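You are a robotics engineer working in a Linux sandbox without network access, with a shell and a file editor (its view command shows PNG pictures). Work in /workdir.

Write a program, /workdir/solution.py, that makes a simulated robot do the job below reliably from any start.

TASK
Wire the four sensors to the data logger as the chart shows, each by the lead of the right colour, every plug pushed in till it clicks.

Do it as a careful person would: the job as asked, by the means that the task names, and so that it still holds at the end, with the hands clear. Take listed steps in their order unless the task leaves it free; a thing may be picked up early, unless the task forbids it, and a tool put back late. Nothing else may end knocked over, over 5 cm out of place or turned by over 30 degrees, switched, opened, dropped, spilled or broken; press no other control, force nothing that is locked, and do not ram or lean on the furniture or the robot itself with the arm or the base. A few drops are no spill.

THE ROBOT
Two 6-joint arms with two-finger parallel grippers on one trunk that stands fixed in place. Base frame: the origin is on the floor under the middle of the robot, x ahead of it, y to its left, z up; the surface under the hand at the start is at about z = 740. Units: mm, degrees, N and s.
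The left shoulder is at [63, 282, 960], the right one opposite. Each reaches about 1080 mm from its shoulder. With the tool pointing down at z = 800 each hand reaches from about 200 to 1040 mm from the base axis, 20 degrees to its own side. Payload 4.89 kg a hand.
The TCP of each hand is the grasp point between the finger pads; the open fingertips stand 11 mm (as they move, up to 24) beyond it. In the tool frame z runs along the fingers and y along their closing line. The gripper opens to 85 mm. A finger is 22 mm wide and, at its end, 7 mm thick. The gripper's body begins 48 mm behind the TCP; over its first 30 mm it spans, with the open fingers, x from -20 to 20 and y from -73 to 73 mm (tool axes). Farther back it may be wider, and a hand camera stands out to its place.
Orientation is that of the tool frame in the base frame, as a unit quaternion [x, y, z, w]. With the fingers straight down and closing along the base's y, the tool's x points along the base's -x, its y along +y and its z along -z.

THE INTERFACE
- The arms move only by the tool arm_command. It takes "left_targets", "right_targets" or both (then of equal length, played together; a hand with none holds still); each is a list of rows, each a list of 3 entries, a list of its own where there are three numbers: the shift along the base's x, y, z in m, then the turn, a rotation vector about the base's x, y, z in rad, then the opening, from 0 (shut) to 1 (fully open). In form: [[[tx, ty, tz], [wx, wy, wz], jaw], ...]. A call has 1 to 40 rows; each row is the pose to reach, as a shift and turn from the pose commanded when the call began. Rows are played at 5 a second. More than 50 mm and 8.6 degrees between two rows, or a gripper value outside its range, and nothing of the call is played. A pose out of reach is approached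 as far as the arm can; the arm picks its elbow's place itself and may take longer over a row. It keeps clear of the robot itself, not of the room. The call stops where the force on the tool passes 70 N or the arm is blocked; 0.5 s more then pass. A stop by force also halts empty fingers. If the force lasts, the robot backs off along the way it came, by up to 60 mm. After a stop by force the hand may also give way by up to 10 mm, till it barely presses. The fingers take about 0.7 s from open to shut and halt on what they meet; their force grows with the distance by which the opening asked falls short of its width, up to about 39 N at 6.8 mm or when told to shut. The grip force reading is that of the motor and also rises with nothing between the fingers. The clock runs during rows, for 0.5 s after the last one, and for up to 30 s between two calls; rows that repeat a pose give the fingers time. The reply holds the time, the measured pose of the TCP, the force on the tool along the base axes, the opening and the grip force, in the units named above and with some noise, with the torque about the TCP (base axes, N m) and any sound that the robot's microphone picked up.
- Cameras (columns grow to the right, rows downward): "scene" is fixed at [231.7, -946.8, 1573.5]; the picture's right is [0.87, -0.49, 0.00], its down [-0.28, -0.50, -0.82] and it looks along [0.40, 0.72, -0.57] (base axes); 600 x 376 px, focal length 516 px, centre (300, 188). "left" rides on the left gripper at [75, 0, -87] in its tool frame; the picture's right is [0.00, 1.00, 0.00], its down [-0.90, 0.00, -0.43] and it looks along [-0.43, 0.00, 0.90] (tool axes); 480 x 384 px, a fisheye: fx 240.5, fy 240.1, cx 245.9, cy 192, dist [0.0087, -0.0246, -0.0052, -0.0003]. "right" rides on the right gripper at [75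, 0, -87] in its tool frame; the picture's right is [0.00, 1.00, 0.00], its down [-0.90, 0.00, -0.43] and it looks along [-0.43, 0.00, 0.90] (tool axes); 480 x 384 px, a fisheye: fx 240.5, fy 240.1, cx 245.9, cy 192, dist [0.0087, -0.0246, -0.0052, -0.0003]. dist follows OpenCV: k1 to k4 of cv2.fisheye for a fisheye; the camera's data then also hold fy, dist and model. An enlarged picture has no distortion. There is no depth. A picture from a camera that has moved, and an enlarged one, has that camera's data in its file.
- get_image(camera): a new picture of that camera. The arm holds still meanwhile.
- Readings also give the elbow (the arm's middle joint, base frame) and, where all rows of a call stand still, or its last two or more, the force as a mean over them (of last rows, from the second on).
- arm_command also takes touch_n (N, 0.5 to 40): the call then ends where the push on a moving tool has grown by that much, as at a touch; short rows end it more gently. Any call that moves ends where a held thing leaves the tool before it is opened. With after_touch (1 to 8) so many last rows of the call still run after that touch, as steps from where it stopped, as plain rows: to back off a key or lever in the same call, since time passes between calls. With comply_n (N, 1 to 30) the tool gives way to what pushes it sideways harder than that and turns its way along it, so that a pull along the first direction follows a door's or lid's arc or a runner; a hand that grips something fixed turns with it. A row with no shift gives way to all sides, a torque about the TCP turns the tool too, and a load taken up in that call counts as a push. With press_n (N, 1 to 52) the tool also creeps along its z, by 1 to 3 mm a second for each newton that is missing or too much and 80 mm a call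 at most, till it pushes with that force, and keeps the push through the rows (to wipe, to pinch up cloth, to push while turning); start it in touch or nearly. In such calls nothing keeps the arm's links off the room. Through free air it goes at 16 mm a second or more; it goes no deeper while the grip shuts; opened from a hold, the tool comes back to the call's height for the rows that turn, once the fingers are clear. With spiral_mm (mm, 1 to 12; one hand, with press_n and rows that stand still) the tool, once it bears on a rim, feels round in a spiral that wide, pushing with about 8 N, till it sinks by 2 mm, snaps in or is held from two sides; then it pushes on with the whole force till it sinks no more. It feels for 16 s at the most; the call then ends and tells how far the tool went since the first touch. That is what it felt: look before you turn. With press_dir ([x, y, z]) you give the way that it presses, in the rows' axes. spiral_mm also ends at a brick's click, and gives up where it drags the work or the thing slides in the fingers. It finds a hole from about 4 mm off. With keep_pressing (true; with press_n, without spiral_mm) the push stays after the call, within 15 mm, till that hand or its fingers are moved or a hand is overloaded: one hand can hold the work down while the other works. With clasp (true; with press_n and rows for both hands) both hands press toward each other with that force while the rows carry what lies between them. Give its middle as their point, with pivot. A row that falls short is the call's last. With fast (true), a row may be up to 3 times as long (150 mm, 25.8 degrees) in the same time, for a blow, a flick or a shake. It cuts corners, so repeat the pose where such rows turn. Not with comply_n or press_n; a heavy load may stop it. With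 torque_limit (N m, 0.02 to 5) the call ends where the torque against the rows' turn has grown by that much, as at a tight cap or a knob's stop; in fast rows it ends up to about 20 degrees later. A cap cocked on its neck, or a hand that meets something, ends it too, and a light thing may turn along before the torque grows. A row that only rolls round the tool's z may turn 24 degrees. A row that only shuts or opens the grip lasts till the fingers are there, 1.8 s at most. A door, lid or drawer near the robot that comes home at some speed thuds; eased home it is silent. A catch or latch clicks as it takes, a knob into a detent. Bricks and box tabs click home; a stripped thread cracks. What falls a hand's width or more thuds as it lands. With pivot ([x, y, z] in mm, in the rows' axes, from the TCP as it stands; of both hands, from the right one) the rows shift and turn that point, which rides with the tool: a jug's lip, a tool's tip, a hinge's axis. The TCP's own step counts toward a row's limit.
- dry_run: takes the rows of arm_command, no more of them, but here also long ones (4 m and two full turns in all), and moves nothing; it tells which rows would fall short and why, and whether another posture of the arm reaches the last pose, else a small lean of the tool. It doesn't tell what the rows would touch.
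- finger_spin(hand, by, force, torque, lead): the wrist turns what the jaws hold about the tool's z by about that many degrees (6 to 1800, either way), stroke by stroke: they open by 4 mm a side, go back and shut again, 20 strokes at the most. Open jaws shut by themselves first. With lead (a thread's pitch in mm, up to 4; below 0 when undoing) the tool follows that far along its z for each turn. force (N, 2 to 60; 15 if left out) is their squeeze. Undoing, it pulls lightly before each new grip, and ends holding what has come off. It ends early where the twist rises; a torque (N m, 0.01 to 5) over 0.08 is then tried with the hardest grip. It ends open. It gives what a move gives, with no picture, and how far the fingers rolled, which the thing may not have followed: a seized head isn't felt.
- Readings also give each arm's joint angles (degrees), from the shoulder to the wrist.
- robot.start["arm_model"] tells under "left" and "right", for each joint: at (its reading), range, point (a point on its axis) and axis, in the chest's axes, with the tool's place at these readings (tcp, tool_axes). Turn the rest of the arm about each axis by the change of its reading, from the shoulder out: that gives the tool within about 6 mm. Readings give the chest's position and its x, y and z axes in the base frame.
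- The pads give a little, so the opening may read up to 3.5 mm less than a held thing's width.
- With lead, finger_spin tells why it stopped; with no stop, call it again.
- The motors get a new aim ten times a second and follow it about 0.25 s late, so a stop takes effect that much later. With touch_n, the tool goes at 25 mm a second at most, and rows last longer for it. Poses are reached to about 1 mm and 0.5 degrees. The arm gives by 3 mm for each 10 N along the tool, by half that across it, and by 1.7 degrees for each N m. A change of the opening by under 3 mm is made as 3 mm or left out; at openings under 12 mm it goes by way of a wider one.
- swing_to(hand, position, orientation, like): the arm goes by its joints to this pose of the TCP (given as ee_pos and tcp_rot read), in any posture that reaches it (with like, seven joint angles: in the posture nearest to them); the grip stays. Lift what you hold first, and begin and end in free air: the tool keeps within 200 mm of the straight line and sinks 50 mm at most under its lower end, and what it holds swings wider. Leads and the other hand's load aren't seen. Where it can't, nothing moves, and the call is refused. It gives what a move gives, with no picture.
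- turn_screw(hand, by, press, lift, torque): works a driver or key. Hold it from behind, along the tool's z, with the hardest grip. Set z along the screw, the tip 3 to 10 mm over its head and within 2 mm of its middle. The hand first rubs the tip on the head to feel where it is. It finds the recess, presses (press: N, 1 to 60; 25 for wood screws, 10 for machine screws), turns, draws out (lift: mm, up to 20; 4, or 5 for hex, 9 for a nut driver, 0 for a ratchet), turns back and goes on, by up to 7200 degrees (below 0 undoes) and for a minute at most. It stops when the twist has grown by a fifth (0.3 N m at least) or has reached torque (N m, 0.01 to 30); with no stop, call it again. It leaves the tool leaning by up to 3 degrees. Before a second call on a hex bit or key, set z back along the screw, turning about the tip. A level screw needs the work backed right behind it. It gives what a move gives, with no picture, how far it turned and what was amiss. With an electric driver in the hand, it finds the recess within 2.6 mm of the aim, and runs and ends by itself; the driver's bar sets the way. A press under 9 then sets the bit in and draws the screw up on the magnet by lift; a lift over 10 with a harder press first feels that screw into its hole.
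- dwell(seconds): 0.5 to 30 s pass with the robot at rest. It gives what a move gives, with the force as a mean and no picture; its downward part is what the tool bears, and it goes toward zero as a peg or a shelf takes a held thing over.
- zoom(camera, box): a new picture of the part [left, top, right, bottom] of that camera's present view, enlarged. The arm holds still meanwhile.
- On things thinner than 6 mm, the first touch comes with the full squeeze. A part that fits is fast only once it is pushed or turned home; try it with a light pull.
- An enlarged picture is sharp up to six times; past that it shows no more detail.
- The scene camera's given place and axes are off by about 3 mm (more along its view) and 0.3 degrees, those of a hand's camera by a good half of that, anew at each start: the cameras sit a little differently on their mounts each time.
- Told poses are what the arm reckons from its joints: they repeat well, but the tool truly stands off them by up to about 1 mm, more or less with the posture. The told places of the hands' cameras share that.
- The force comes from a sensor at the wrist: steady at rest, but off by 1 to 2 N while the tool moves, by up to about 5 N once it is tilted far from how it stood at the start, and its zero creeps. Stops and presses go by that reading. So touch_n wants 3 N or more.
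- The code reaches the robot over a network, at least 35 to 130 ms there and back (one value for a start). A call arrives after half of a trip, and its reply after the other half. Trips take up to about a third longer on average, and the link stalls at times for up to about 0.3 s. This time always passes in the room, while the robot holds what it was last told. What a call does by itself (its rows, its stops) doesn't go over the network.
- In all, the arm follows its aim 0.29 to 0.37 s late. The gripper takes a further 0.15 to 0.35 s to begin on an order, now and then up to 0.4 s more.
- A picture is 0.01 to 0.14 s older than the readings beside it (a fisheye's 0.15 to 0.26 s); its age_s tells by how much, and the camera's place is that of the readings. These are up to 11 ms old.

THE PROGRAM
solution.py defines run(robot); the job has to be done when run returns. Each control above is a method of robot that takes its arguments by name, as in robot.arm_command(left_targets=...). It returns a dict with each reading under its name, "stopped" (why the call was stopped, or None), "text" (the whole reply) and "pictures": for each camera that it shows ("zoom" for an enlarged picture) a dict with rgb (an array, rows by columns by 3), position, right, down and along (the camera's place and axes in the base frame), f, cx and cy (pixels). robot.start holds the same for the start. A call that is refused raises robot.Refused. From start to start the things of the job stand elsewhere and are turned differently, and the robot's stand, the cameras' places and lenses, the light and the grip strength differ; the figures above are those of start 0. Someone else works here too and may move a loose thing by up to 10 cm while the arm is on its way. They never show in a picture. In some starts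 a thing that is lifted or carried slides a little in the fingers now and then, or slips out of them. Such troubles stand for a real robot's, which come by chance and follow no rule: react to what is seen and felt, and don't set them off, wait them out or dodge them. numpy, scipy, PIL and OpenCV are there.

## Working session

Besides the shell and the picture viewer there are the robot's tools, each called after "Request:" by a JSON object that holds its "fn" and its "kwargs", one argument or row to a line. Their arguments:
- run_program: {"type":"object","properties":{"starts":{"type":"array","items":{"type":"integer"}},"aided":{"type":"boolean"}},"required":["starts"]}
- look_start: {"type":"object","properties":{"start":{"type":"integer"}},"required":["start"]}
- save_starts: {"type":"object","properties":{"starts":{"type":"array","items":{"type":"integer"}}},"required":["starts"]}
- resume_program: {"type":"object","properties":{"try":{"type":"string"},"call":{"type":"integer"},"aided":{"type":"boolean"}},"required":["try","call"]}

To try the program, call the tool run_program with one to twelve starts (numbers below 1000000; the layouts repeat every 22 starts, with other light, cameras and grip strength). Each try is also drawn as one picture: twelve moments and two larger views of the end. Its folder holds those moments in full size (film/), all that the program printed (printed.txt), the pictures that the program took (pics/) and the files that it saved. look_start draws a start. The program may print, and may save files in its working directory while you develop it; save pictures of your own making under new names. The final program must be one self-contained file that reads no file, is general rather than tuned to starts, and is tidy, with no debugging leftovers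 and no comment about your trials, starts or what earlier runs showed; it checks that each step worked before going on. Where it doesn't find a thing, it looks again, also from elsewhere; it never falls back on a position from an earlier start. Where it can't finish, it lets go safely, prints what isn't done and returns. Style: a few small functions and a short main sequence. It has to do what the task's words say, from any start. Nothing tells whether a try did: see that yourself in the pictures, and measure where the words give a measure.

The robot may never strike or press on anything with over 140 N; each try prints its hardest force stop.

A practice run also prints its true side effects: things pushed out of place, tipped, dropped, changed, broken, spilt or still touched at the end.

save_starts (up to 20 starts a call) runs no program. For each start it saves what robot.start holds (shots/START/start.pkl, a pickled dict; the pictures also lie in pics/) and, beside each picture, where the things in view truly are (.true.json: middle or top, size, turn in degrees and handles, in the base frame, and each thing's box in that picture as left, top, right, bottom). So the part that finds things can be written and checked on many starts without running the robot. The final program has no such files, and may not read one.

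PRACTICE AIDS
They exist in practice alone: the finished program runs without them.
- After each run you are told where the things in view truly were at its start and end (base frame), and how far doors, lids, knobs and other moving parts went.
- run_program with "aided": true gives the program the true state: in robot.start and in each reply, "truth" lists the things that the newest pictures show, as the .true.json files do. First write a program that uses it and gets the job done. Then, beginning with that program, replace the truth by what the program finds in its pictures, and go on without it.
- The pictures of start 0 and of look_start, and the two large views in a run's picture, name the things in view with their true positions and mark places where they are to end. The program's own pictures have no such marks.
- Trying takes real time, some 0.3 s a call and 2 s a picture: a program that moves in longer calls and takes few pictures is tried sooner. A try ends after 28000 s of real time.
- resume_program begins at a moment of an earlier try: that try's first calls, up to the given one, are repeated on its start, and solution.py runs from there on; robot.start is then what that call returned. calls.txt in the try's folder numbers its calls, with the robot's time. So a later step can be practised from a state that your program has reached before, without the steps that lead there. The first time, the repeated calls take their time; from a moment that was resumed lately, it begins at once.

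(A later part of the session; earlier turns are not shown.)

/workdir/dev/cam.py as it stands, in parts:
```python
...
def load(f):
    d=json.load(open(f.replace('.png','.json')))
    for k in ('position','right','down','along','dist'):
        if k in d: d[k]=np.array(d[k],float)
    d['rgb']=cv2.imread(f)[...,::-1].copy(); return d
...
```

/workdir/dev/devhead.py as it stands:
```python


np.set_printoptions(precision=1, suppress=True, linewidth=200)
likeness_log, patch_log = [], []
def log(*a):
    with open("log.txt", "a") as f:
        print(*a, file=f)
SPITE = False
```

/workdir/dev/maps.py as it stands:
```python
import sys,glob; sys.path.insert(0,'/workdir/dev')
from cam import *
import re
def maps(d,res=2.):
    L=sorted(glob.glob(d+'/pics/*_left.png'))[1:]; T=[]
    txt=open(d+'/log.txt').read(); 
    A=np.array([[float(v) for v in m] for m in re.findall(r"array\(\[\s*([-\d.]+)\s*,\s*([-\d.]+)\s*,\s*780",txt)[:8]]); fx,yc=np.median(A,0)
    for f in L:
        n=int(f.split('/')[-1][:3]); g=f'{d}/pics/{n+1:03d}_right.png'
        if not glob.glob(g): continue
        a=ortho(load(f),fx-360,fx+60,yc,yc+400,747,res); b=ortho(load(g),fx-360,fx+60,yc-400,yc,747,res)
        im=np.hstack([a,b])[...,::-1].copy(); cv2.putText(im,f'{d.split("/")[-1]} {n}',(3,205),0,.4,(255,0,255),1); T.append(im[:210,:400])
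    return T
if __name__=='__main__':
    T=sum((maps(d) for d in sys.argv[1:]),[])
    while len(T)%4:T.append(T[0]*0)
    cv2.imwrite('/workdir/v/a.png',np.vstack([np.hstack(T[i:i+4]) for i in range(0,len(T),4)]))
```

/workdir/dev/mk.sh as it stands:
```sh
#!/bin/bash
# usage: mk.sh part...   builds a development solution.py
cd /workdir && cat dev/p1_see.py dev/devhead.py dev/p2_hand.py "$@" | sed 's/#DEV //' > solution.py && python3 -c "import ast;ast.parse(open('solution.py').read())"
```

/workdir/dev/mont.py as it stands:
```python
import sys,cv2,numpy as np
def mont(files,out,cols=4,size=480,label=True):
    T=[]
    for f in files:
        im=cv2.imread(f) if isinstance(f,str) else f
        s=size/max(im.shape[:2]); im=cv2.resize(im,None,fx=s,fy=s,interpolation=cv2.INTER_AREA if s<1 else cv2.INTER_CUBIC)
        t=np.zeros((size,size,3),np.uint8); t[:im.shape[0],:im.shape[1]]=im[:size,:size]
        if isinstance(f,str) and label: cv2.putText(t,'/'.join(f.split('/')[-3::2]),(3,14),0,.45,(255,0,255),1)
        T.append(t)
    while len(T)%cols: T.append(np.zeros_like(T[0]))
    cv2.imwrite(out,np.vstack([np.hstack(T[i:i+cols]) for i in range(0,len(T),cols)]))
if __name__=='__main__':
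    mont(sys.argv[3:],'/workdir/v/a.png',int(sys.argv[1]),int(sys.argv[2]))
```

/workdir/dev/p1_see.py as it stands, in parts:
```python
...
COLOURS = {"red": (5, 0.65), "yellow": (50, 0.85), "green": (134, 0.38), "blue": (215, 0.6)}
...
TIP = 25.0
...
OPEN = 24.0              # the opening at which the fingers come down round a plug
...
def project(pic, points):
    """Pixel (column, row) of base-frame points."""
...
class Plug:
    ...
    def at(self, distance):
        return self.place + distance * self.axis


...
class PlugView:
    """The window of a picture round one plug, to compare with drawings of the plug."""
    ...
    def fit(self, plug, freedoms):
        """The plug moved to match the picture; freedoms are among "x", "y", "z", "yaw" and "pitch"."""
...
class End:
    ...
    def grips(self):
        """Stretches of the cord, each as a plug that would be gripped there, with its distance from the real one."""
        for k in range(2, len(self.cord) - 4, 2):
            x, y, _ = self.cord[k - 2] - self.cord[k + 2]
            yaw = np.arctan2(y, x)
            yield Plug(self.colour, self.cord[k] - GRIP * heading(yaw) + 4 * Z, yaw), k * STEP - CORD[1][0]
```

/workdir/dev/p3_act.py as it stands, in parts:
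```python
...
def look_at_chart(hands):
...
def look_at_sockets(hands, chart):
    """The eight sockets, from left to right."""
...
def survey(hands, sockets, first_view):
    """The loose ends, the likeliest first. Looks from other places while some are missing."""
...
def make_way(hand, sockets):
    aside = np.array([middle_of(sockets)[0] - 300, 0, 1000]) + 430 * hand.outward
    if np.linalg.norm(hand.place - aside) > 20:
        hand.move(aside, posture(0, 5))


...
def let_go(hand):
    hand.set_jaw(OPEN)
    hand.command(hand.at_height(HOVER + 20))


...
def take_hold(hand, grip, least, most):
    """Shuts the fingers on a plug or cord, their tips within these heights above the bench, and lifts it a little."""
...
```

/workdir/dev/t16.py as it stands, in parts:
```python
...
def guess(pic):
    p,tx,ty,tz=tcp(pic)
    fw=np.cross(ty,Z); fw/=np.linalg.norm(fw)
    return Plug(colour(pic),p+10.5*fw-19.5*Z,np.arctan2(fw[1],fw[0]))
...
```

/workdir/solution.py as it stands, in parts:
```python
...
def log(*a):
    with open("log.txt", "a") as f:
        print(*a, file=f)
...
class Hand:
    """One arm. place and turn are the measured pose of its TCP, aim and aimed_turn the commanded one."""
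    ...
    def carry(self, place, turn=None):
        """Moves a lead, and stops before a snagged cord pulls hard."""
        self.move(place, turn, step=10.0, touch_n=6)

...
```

View /workdir/v/a.png

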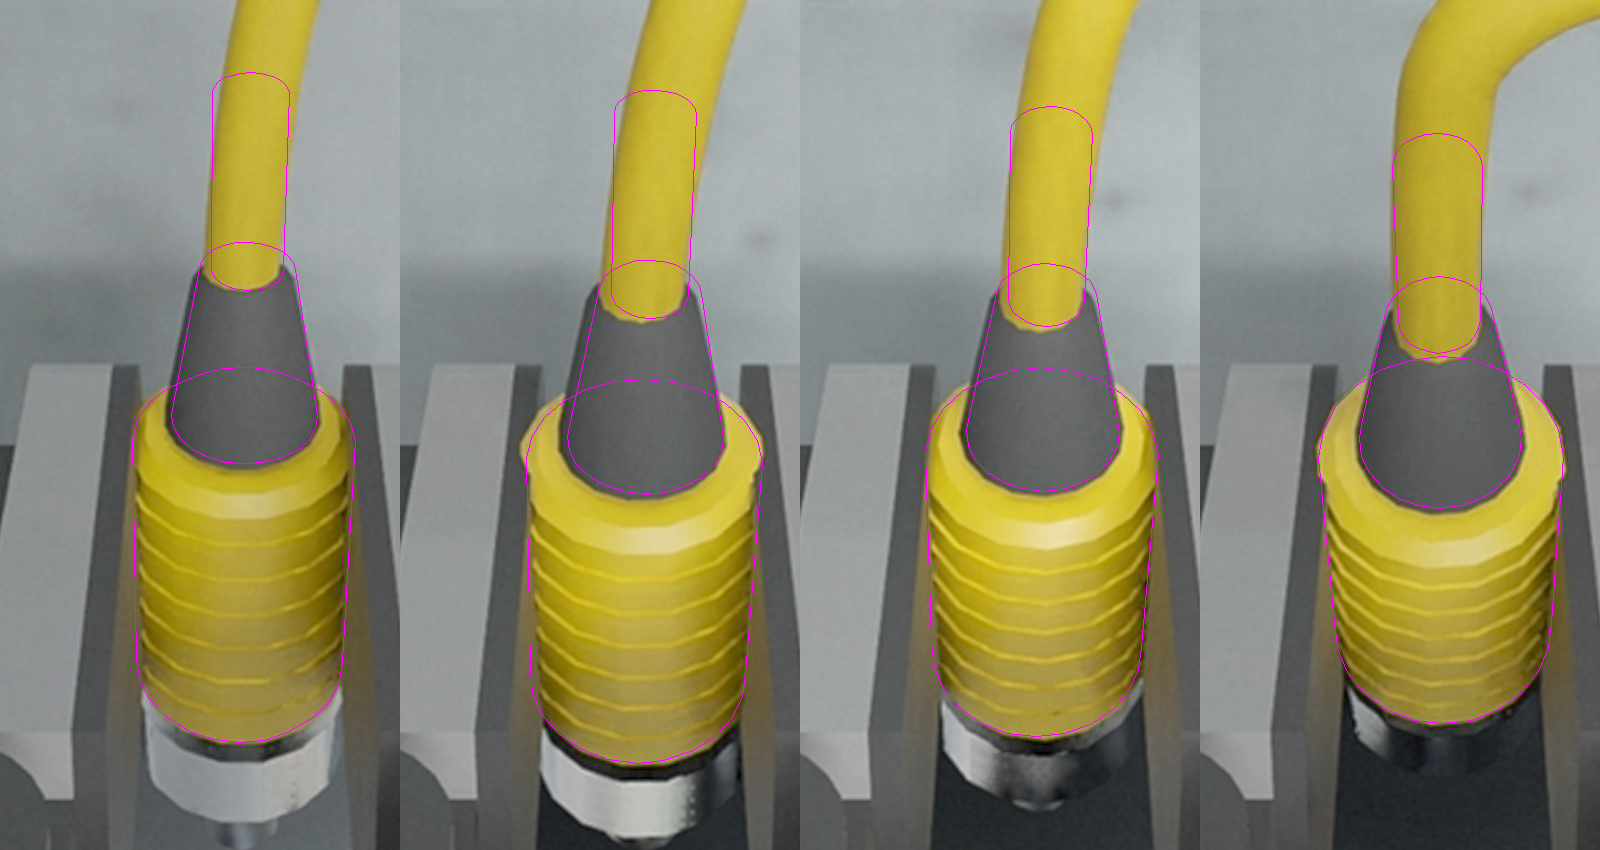

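```bash
cd /workdir && python3 dev/maps.py runs/017_start17 runs/017_start19; grep -n "JOB\|PULL\|MISHAP\|pop" runs/017_start17/log.txt | cut -c1-170 | tail -22;  grep -n "JOB\|PULL\|MISHAP\|pop" runs/017_start19/log.txt | cut -c1-170 | tail -12
```

```text
59:JOB green [696.8 292.5 747. ] GPS
95:JOB red [722.8  -3.3 747. ] LEAN
129:JOB red [ 800.9 -131.1  747. ] 1
161:JOB yellow [ 753.1 -201.8  747. ] LAMBDA
191:JOB green [730.7 156.  747. ] 2
219:JOB yellow [809.5 -25.1 747. ] 4
223:PULL body [809.  -24.6 747. ] -15 to [ 783.6 -127.1  740. ]
236:MISHAP stopped in row 9 (right hand): the force on the tool changed by as much as was asked; the commanded pose now lies on the row's line, as far along as the tool g
237:both 285.1 [718.3 139.  949.2] [ 717.7 -240.4  949.6]  heard: pop
242:JOB yellow [815.4 -41.  747. ] 4
268:JOB blue [ 799.6 -273.8  747. ] 3
312:JOB green [ 753.6 -120.1  747. ] 2
316:PULL body [ 754.8 -119.5  747. ] -57 to [771.1  65.9 740. ]
329:MISHAP stopped in row 10 (left hand): the force on the tool changed by as much as was asked; the commanded pose now lies on the row's line, as far along as the tool g
333:JOB green [772.3 -44.7 747. ] 2
339:PULL body [772.2 -58.8 747. ] -44 to [747.1  61.3 740. ]
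351:MISHAP stopped in row 2 (left hand): the held thing left the tool; the commanded pose is now the measured one
355:JOB green [769.1 -59.8 747. ] 2
359:PULL cord [653.   55.3 747. ] -70 lag 183.0 to [601.8 216.3 747.9]
374:JOB green [718.2  77.4 747. ] 2
378:PULL cord [606.  116.3 747. ] -67 lag 135.0 to [550.9 254.8 747.3]
393:JOB green [642.9 176.8 747. ] 2
129:JOB green [659.  257.9 747. ] GPS
161:JOB red [ 779.1 -171.8  747. ] 1
194:JOB green [677.7 119.3 747. ] 2
222:JOB yellow [763.5 -32.3 747. ] 4
226:PULL body [766.6 -33.2 747. ] 14 to [ 736.  -182.3  740. ]
239:MISHAP stopped in row 9 (right hand): the force on the tool changed by as much as was asked; the commanded pose now lies on the row's line, as far along as the tool g
245:JOB yellow [761.4 -77.7 747. ] 4
255:MISHAP the fingers came down on something
261:JOB yellow [746.4 -74.5 747. ] 4
265:PULL cord [ 634.  -109.2  747. ] 29 lag 123.0 to [ 512.9 -175.3  747. ]
282:JOB yellow [ 612.3 -105.2  747. ] 4
308:JOB blue [ 639.4 -209.2  747. ] 3
```

View /workdir/v/a.png

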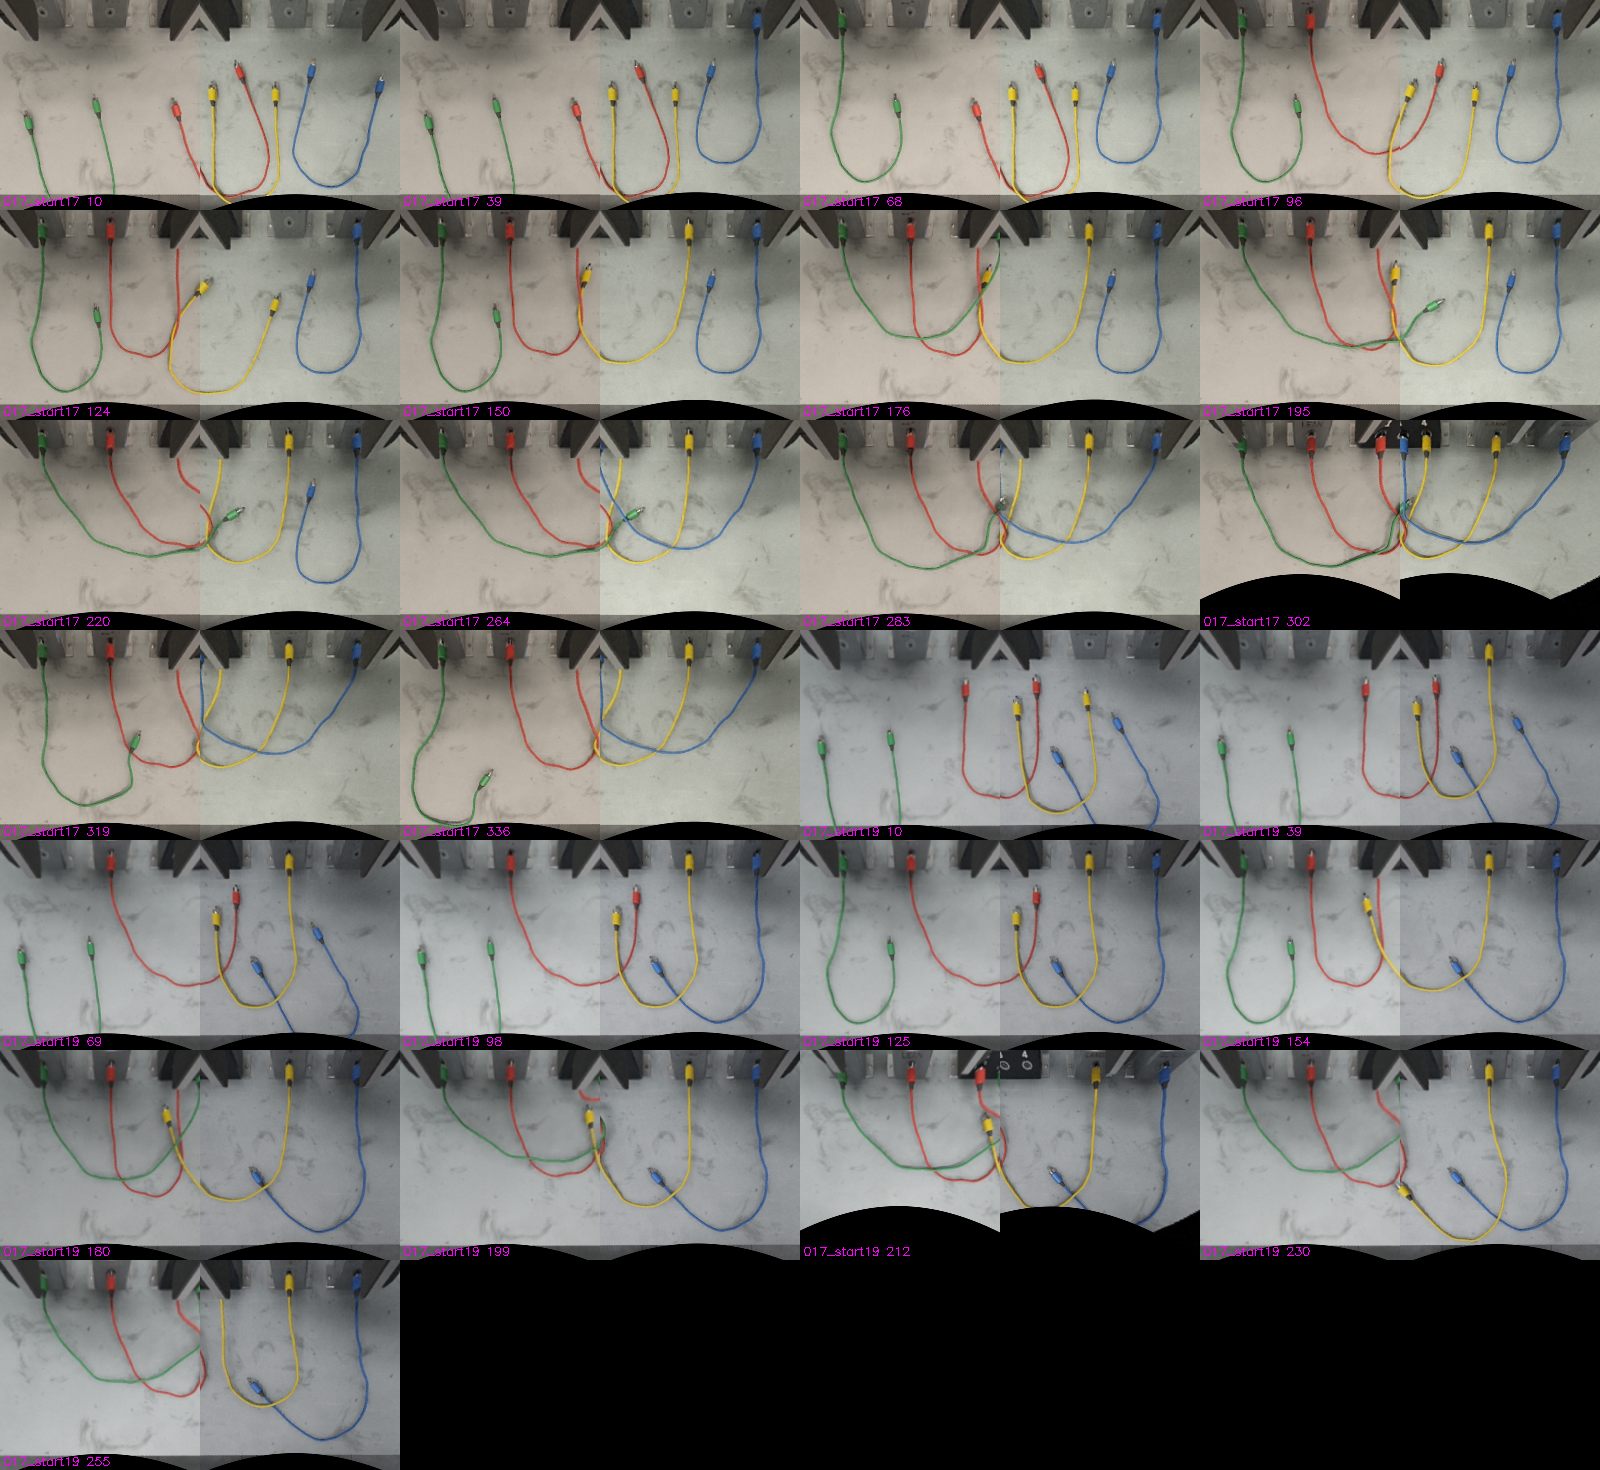

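```bash
cd /workdir && grep "seen\|cost\|JOB" runs/017_start17/log.txt | sed 's/np.int64//g' | sed -n 33,72p | cut -c1-150; echo; grep "seen\|cost\|JOB" runs/017_start19/log.txt | sed 's/np.int64//g' | sed -n 18,33p | cut -c1-150; grep "seen\|cost\|JOB" runs/017_start19/log.txt | sed 's/np.int64//g' | sed -n 57,66p | cut -c1-150; echo;  grep "seen\|cost\|JOB" runs/017_start14/log.txt | sed 's/np.int64//g' | sed -n 1,32p | cut -c1-150
```

```text
   seen 0 green [730.4 155.4 747. ] 10 0.82 0 []
   seen 0 yellow [ 753.6 -201.8  747. ] 0 0.79 0 []
   seen 0 blue [ 799.8 -273.9  747. ] -16 0.76 0 []
   seen 0 red [722.8  -3.3 747. ] 17 0.81 0 [((160), 'yellow'), ((180), 'yellow')]
   seen 0 red [ 797.5 -129.7  747. ] 22 0.73 0 [((280), 'yellow')]
   seen 0 yellow [754.4 -75.6 747. ] 2 0.76 0 []
   cost LEAN harm 0.0 far 1.41 wait 0 crowd 0
   cost 1 harm 0.94 far 1.1 wait 0 crowd 0
   cost 4 harm 1.0 far 0.9 wait 0 crowd 0
   cost LAMBDA harm 0.21 far 0.89 wait 0 crowd 0
   cost 2 harm 0.55 far 1.61 wait 2 crowd 0
   cost 3 harm 1.15 far 1.47 wait 2 crowd 0
JOB red [722.8  -3.3 747. ] LEAN
   seen 0 green [730.1 154.8 747. ] 10 0.81 0 []
   seen 0 yellow [ 753.4 -201.9  747. ] -6 0.79 0 []
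   seen 0 blue [ 800.4 -274.   747. ] -16 0.77 0 []
   seen 0 red [ 800.9 -131.1  747. ] -14 0.76 0 [((160), 'yellow'), ((180), 'yellow')]
   seen 0 yellow [761.4 -73.  747. ] -21 0.78 0 []
   cost 1 harm 0.11 far 1.1 wait 0 crowd 0
   cost 4 harm 1.0 far 0.86 wait 0 crowd 0
   cost LAMBDA harm 0.2 far 0.89 wait 0 crowd 0
   cost 2 harm 0.01 far 1.61 wait 1 crowd 0
   cost 3 harm 1.13 far 1.46 wait 2 crowd 0
JOB red [ 800.9 -131.1  747. ] 1
   seen 0 green [730.4 155.1 747. ] 10 0.81 0 []
   seen 0 yellow [ 753.1 -201.8  747. ] -19 0.8 0 []
   seen 0 blue [ 800.2 -274.   747. ] -16 0.77 0 []
   seen 0 yellow [788.4 -59.6 747. ] -41 0.78 6 [((60), 'red')]
   cost 4 harm 0.0 far 0.73 wait 0 crowd 6
   cost LAMBDA harm 0.21 far 0.89 wait 0 crowd 0
   cost 2 harm 0.81 far 1.61 wait 0 crowd 0
   cost 3 harm 1.0 far 1.46 wait 2 crowd 0
JOB yellow [ 753.1 -201.8  747. ] LAMBDA
   seen 0 green [730.7 156.  747. ] 10 0.81 0 []
   seen 0 blue [ 799.7 -273.8  747. ] -16 0.76 0 []
   seen 0 yellow [810.  -24.4 747. ] -15 0.73 217 [((0), 'red'), ((20), 'red')]
   cost 4 harm 0.0 far 0.78 wait 0 crowd 217
   cost 2 harm 1.0 far 1.62 wait 0 crowd 0
   cost 3 harm 0.09 far 1.47 wait 1 crowd 0
JOB green [730.7 156.  747. ] 2

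   seen 0 green [677.3 119.7 747. ] 8 0.79 0 []
   seen 0 blue [ 707.7 -332.8  747. ] 30 0.79 0 []
   seen 0 blue [ 639.6 -211.6  747. ] 31 0.81 0 [((40), 'yellow')]
   seen 0 green [659.  258.2 747. ] 8 0.77 0 []
   seen 0 red [ 779.4 -171.1  747. ] 2 0.71 0 [((160), 'yellow')]
   seen 0 yellow [ 736.8 -133.   747. ] 3 0.73 0 []
   seen 0 red [774.9 -30.9 747. ] 0 0.69 0 []
   cost LEAN harm 0.0 far 0.87 wait 0 crowd 0
   cost 1 harm 1.13 far 0.99 wait 0 crowd 0
   cost 4 harm 1.75 far 0.7 wait 0 crowd 0
   cost GPS harm 0.0 far 1.23 wait 0 crowd 0
   cost 2 harm 0.02 far 1.7 wait 2 crowd 0
   cost 3 harm 1.0 far 1.44 wait 1 crowd 0
   cost BEACON harm 0.0 far 0.96 wait 0 crowd 0
JOB red [774.9 -30.9 747. ] LEAN
   seen 0 green [677.4 119.5 747. ] 8 0.78 0 []
   seen 0 green [677.8 119.5 747. ] 8 0.79 0 []
   seen 0 blue [ 639.8 -211.7  747. ] 32 0.81 0 [((40), 'yellow')]
   seen 0 red [ 779.1 -171.8  747. ] -1 0.71 0 [((120), 'yellow')]
   seen 0 yellow [ 737.1 -132.1  747. ] 0 0.74 0 []
   cost 1 harm 0.4 far 0.99 wait 0 crowd 0
   cost 4 harm 1.76 far 0.69 wait 0 crowd 0
   cost 2 harm 0.0 far 1.7 wait 1 crowd 0
   cost 3 harm 1.0 far 1.44 wait 1 crowd 0
JOB red [ 779.1 -171.8  747. ] 1
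   seen 0 green [677.7 119.3 747. ] 8 0.79 0 []

   seen 0 red [793.  235.4 747. ] -31 0.74 0 [((60), 'green')]
   seen 0 yellow [669.8 -95.5 747. ] -39 0.77 0 [((280), 'green')]
   seen 0 green [747.7 300.7 747. ] 21 0.76 0 [((160), 'red')]
   seen 0 blue [ 731.2 -202.5  747. ] 19 0.76 0 []
   seen 0 green [788.7 168.3 747. ] 19 0.71 0 [((60), 'red'), ((140), 'yellow'), ((280), 'red')]
   seen 0 red [721.6 116.  747. ] -34 0.73 12 []
   seen 0 yellow [758.1  12.8 747. ] -39 0.75 2 [((180), 'green')]
   seen 0 blue [ 775.2 -335.6  747. ] 19 0.71 11 []
   cost LEAN harm 1.47 far 0.34 wait 0 crowd 0
   cost 1 harm 0.0 far 0.76 wait 0 crowd 12
   cost 4 harm 0.0 far 0.57 wait 0 crowd 2
   cost LAMBDA harm 0.0 far 1.13 wait 0 crowd 0
   cost GPS harm 0.03 far 0.68 wait 0 crowd 0
   cost 2 harm 1.6 far 0.75 wait 2 crowd 0
   cost 3 harm 2.0 far 1.7 wait 2 crowd 0
   cost BEACON harm 0.0 far 0.71 wait 0 crowd 11
JOB green [747.7 300.7 747. ] GPS
   seen 0 yellow [669.5 -95.4 747. ] -43 0.78 0 []
   seen 0 red [792.8 235.5 747. ] -32 0.73 0 [((80), 'green')]
   seen 0 blue [ 731.4 -202.7  747. ] 19 0.76 0 []
   seen 0 green [789.9 168.1 747. ] 23 0.7 0 [((60), 'red'), ((100), 'yellow'), ((120), 'yellow'), ((200), 'red'), ((220), 'red')]
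   seen 0 red [721.8 116.2 747. ] -36 0.74 66 []
   seen 0 yellow [751.7  21.4 747. ] -48 0.74 4 [((160), 'green')]
   seen 0 blue [ 775.6 -336.1  747. ] 19 0.72 10 []
   cost LEAN harm 0.24 far 0.34 wait 0 crowd 0
   cost 1 harm 0.0 far 0.76 wait 0 crowd 66
   cost 4 harm 0.06 far 0.63 wait 0 crowd 4
   cost LAMBDA harm 0.0 far 1.13 wait 0 crowd 0
   cost 2 harm 1.74 far 0.75 wait 2 crowd 0
   cost 3 harm 2.0 far 1.7 wait 2 crowd 0
   cost BEACON harm 0.0 far 0.71 wait 0 crowd 10
JOB yellow [669.5 -95.4 747. ] LAMBDA
```

```bash
cd /workdir && cp dev/p1_see.py dev/p1_v17.py && cp dev/p3_act.py dev/p3_v17.py && cp solution.py dev/sol_017.py && cat > dev/e_dangle.py <<'EOF'


def snap(hand, point):
    pic = hand.robot.start["pictures"]["scene"]
    u, v = project(pic, point)
    hand.robot.zoom(camera="scene", box=[int(u) - 50, int(v) - 40, int(u) + 50, int(v) + 40])


def run(robot):
    hands = [Hand(robot, "left"), Hand(robot, "right")]
    sockets = look_at_sockets(hands, look_at_chart(hands))
    log({s.name: s.place for s in sockets}, [s.colour for s in sockets])
    ends = survey(hands, sockets, 0)
    hand = hands[1]
    make_way(hands[0], sockets)
    picks = sorted([e for e in ends if e.colour in ("yellow", "blue")], key=lambda e: -e.place[1])
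    for end, want in zip(picks, (39, 63, 99, 135)):
        grip, lag = min(end.grips(), key=lambda g: abs(g[1] - want))
        log("TEST", end.place, lag)
        hand.jaw = OPEN
        take_hold(hand, grip, 0.0, 2.5)
        base = hand.aim
        hand.carry(hand.aim + 25 * Z)
        snap(hand, hand.place - 20 * Z + 20 * X)
        hand.carry(hand.aim + (lag * 0.7 - 15) * Z + 0.3 * lag * grip.axis)
        snap(hand, hand.place - 30 * Z + 20 * X)
        hand.carry(base - 8 * Z)
        snap(hand, hand.place - 20 * Z + 20 * X)
        let_go(hand)
        snap(hand, base - 20 * Z + 20 * X)
    survey(hands, sockets, 0)
EOF
dev/mk.sh dev/p3_act.py dev/e_dangle.py
```

```text
(no output)
```

Request:
{"fn": "run_program", "kwargs": {
  "starts": [18]
}}

```text
start 18: the program ran to its end; ended at 113 s after 70 calls; force stops 0; side effects: none; picture: runs/018_start18/film.png
truly, at the start (base frame, mm): green lead middle [649.0, 129.0, 743.0]; green plug middle [749.0, 245.0, 747.0], turned -68.0 degrees; green plug middle [801.0, 115.0, 747.0], turned -68.0 degrees; red lead middle [577.0, 74.0, 744.0]; red plug middle [704.0, 160.0, 747.0], turned -82.0 degrees; red plug middle [721.0, 22.0, 747.0], turned -83.0 degrees; yellow lead middle [637.0, -110.0, 743.0]; yellow plug middle [771.0, -43.0, 747.0], turned -88.0 degrees; yellow plug middle [776.0, -183.0, 747.0], turned -88.0 degrees; blue lead middle [505.0, -259.0, 739.0]; blue plug middle [644.0, -195.0, 747.0], turned -93.0 degrees; blue plug middle [638.0, -335.0, 747.0], turned -93.0 degrees
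truly, at the end (base frame, mm): green lead middle [649.0, 129.0, 743.0]; green plug middle [749.0, 245.0, 747.0], turned -68.0 degrees; green plug middle [801.0, 115.0, 747.0], turned -68.0 degrees; red lead middle [577.0, 74.0, 744.0]; red plug middle [704.0, 160.0, 747.0], turned -82.0 degrees; red plug middle [721.0, 22.0, 747.0], turned -83.0 degrees; yellow lead middle [637.0, -113.0, 743.0]; yellow plug middle [771.0, -48.0, 747.0], turned -91.0 degrees; yellow plug middle [776.0, -186.0, 747.0], turned -88.0 degrees; blue lead middle [505.0, -263.0, 740.0]; blue plug middle [645.0, -192.0, 747.0], turned -91.0 degrees; blue plug middle [638.0, -335.0, 747.0], turned -96.0 degrees; wiring chart middle [1072.0, 26.0, 873.0], turned -100.0 degrees
```

```bash
cd /workdir && grep "TEST\|holds\|touch " runs/018_start18/log.txt; python3 dev/mont.py 4 360 $(ls runs/018_start18/pics/*zoom.png | tail -16)
```

```text
TEST [770.1 -46.4 747. ] 39.0
   touch 0.3
   holds 3.7
TEST [ 774.9 -184.3  747. ] 63.0
   touch 0.5
   holds 3.7
TEST [ 646.  -196.7  747. ] 99.0
   touch 0.3
   holds 3.7
TEST [ 639.5 -334.4  747. ] 123.0
   touch 0.3
   holds 3.7
```

View /workdir/v/a.png

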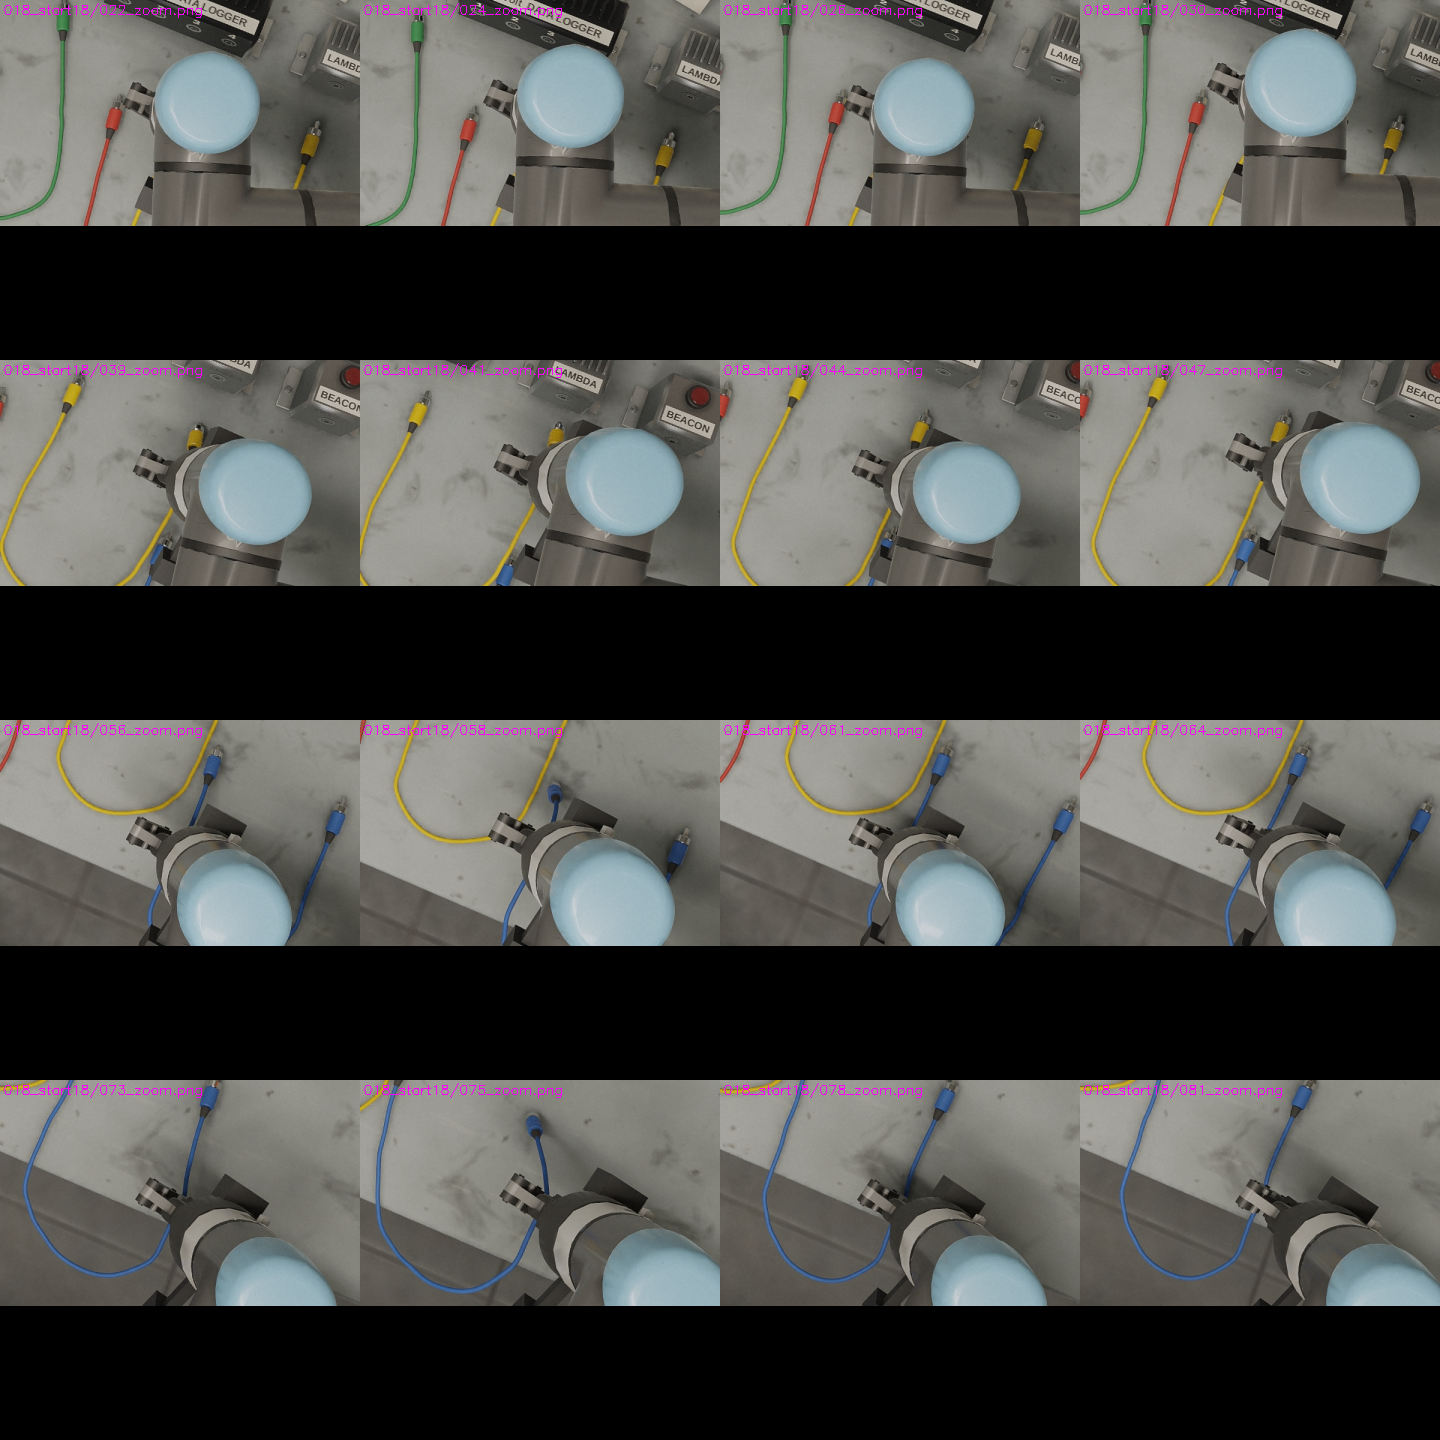

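```bash
cd /workdir && cat > dev/t17.py <<'EOF'
import sys; sys.path.insert(0,'/workdir/dev')
from t16 import *
import collections,os,pickle
R=[]
for d in sorted(glob.glob('/workdir/runs/01[0137]_start*')):
    for f in sorted(glob.glob(d+'/pics/*_zoom.png')):
        j=json.load(open(f[:-4]+'.json'))
        if abs(j['position'][2]-871)<4 and abs(j['f']-805)<40 and j['position'][0]>600 and abs(j['right'][1])>.99:
            pic=load(f); g=guess(pic); v=PlugView(pic,g)
            a=v.fit(g,('x','y','yaw','pitch')); b=v.fit(a,('x','y','z','yaw','pitch'))
            R.append((d.split('/')[-1],os.path.basename(f),g.colour,pic['position'][1]>0,np.degrees(a.pitch),b.place[2]-g.place[2],np.degrees(b.pitch),b.at(TIP)[2]-g.place[2],b.score))
pickle.dump(R,open('/workdir/dev/r17.pkl','wb'))
A=np.array([r[4:] for r in R]); print(len(A)); print(np.percentile(A,[1,5,25,50,75,95,99],axis=0).round(2))
for c in COLOURS: print(c,np.median(A[[r[2]==c for r in R]],0).round(2),A[[r[2]==c for r in R]].std(0).round(2))
for r in R:
    if abs(r[5])>2 or abs(r[6]-1.3)>2.5: print(r[:3],np.round(r[4:],1))
EOF
time python3 dev/t17.py
```

```text
224
[[-5.03 -3.86 -6.26 -3.01  0.77]
 [-1.42 -2.97  0.25 -2.3   0.8 ]
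 [ 0.43 -1.68  1.1  -0.86  0.82]
 [ 1.18 -0.63  1.68  0.08  0.83]
 [ 2.19  0.53  2.38  0.94  0.85]
 [ 3.94  2.63  3.58  3.33  0.86]
 [ 5.08  4.32  4.43  3.97  0.87]]
red [ 1.34 -0.05  1.42  0.53  0.83] [1.58 1.38 1.17 1.42 0.02]
yellow [ 1.24 -0.04  1.42  0.37  0.83] [3.04 1.71 3.48 1.5  0.02]
green [ 0.68 -1.93  2.14 -0.89  0.85] [1.52 1.48 1.03 1.53 0.02]
blue [ 1.3  -1.03  2.05 -0.2   0.83] [1.4  1.41 0.86 1.46 0.01]
('010_start0', '028_zoom.png', 'green') [ 1.1 -3.   3.1 -1.6  0.8]
('010_start4', '032_zoom.png', 'green') [-0.7 -3.9  2.3 -2.9  0.8]
('010_start4', '167_zoom.png', 'green') [-1.2 -3.1  1.  -2.7  0.8]
('010_start4', '338_zoom.png', 'red') [-0.  -2.2  1.9 -1.4  0.8]
('010_start6', '027_zoom.png', 'green') [ 1.5 -2.3  3.1 -0.9  0.9]
('010_start6', '137_zoom.png', 'blue') [-0.2 -2.4  2.1 -1.5  0.9]
('010_start6', '162_zoom.png', 'blue') [ 0.2 -2.8  2.5 -1.7  0.8]
('010_start6', '187_zoom.png', 'yellow') [ 0.9 -2.3  2.4 -1.3  0.8]
('010_start6', '232_zoom.png', 'yellow') [ 0.  -2.1  1.6 -1.4  0.8]
('010_start7', '085_zoom.png', 'green') [ 0.6 -2.3  3.2 -0.8  0.8]
('010_start7', '234_zoom.png', 'green') [ 2.8 -1.9  4.4  0.   0.9]
('010_start7', '273_zoom.png', 'green') [ 1.5 -2.   3.2 -0.6  0.9]
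('010_start8', '035_zoom.png', 'blue') [ 3.2 -1.   4.2  0.9  0.8]
('010_start8', '090_zoom.png', 'green') [ 1.2 -2.8  3.3 -1.3  0.9]
('011_start10', '057_zoom.png', 'blue') [-0.1 -2.6  2.3 -1.6  0.8]
('011_start10', '114_zoom.png', 'red') [4.5 3.  1.7 3.7 0.8]
('011_start10', '141_zoom.png', 'red') [3.4 3.9 0.  3.9 0.8]
('011_start10', '360_zoom.png', 'red') [2.7 3.2 0.7 3.5 0.9]
('011_start4', '061_zoom.png', 'green') [-0.4 -4.1  3.1 -2.7  0.8]
('011_start4', '091_zoom.png', 'red') [-0.4 -2.1  1.1 -1.7  0.8]
('011_start4', '174_zoom.png', 'green') [-1.4 -3.3  1.2 -2.7  0.8]
('011_start7', '087_zoom.png', 'green') [ 0.3 -2.6  2.1 -1.7  0.8]
('011_start7', '134_zoom.png', 'green') [ 0.7 -2.5  2.8 -1.3  0.9]
('011_start9', '057_zoom.png', 'red') [3.6 2.1 1.6 2.8 0.9]
('011_start9', '192_zoom.png', 'red') [3.9 2.4 2.2 3.3 0.8]
('013_start10', '057_zoom.png', 'blue') [ 0.2 -2.2  2.2 -1.2  0.8]
('013_start10', '086_zoom.png', 'green') [4.3 1.1 3.8 2.8 0.9]
('013_start10', '114_zoom.png', 'red') [4.3 2.6 1.7 3.4 0.8]
('013_start10', '141_zoom.png', 'red') [3.8 2.8 1.4 3.5 0.8]
('013_start10', '234_zoom.png', 'green') [3.7 2.3 1.9 3.1 0.9]
('013_start11', '059_zoom.png', 'yellow') [5.2 3.  2.4 4.  0.8]
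('013_start11', '116_zoom.png', 'green') [ 0.6 -2.5  3.  -1.1  0.8]
('013_start11', '196_zoom.png', 'blue') [4.7 2.6 2.1 3.5 0.8]
('013_start12', '118_zoom.png', 'green') [-0.2 -3.   2.3 -2.   0.9]
('013_start12', '120_zoom.png', 'green') [ 0.2 -2.2  1.7 -1.4  0.9]
('013_start14', '108_zoom.png', 'green') [-1.2 -2.2  0.4 -2.   0.9]
('013_start15', '088_zoom.png', 'green') [-0.7 -2.5  1.1 -2.   0.8]
('013_start15', '116_zoom.png', 'green') [ 0.6 -2.3  2.9 -1.   0.8]
('013_start15', '194_zoom.png', 'blue') [ 0.9 -2.8  3.1 -1.4  0.8]
('017_start11', '028_zoom.png', 'green') [ 0.4 -3.5  3.4 -2.   0.8]
('017_start11', '057_zoom.png', 'yellow') [4.  3.5 1.3 4.1 0.8]
('017_start11', '115_zoom.png', 'yellow') [3.7 2.7 1.7 3.4 0.8]
('017_start11', '142_zoom.png', 'blue') [3.7 2.2 2.5 3.3 0.8]
('017_start14', '027_zoom.png', 'green') [ 1.2 -2.5  3.3 -1.   0.9]
('017_start14', '234_zoom.png', 'yellow') [ 1.3  4.8 -2.5  3.7  0.8]
('017_start14', '281_zoom.png', 'yellow') [-5.3  2.  -6.5 -0.8  0.8]
('017_start14', '340_zoom.png', 'yellow') [-3.9  1.1 -5.2 -1.1  0.8]
('017_start14', '478_zoom.png', 'yellow') [-4.2  1.7 -5.4 -0.7  0.8]
('017_start14', '507_zoom.png', 'yellow') [-2.9  2.9 -4.7  0.8  0.8]
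('017_start14', '535_zoom.png', 'yellow') [-11.6   5.  -14.3  -1.2   0.8]
('017_start14', '612_zoom.png', 'yellow') [-12.4   4.5 -15.7  -2.3   0.8]
('017_start14', '928_zoom.png', 'red') [9.2 1.3 7.6 4.6 0.8]
('017_start16', '182_zoom.png', 'yellow') [2.8 2.6 0.4 2.8 0.8]
('017_start16', '184_zoom.png', 'yellow') [2.6 2.6 0.4 2.8 0.8]
('017_start17', '057_zoom.png', 'green') [ 0.3 -2.3  2.1 -1.4  0.8]
('017_start17', '140_zoom.png', 'yellow') [ 4.7 -0.3  5.2  1.9  0.8]
('017_start17', '351_zoom.png', 'green') [ 1.4 -2.7  3.8 -1.   0.8]
('017_start18', '027_zoom.png', 'yellow') [-1.  -2.9  0.7 -2.6  0.8]
('017_start18', '084_zoom.png', 'green') [-0.3 -3.2  2.1 -2.3  0.9]
('017_start18', '113_zoom.png', 'red') [ 1.4 -2.1  2.9 -0.9  0.8]
('017_start18', '140_zoom.png', 'green') [-1.4 -2.6  0.6 -2.3  0.9]
('017_start18', '142_zoom.png', 'green') [-1.2 -2.8  0.8 -2.5  0.9]
('017_start18', '168_zoom.png', 'blue') [-2.  -4.7  1.3 -4.1  0.8]
('017_start18', '193_zoom.png', 'yellow') [-2.  -2.3 -0.5 -2.5  0.8]
('017_start18', '219_zoom.png', 'blue') [-1.7 -3.8  1.2 -3.3  0.8]
('017_start18', '221_zoom.png', 'blue') [-1.7 -3.5  1.1 -3.1  0.8]
('017_start19', '115_zoom.png', 'green') [ 0.2 -2.5  1.8 -1.7  0.9]
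('017_start20', '058_zoom.png', 'green') [ 3.8 -0.8  4.4  1.1  0.9]
('017_start20', '238_zoom.png', 'blue') [ 1.  -2.4  2.8 -1.1  0.8]
('017_start21', '030_zoom.png', 'blue') [ 0.8 -3.7  3.8 -2.1  0.8]
('017_start21', '061_zoom.png', 'green') [ 1.6 -2.3  3.4 -0.9  0.9]
('017_start21', '243_zoom.png', 'blue') [-1.5 -2.2  0.4 -2.   0.8]
('017_start21', '245_zoom.png', 'blue') [-1.2 -3.   0.9 -2.6  0.8]
real	0m28.642s
user	0m28.341s
sys	0m0.316s
```

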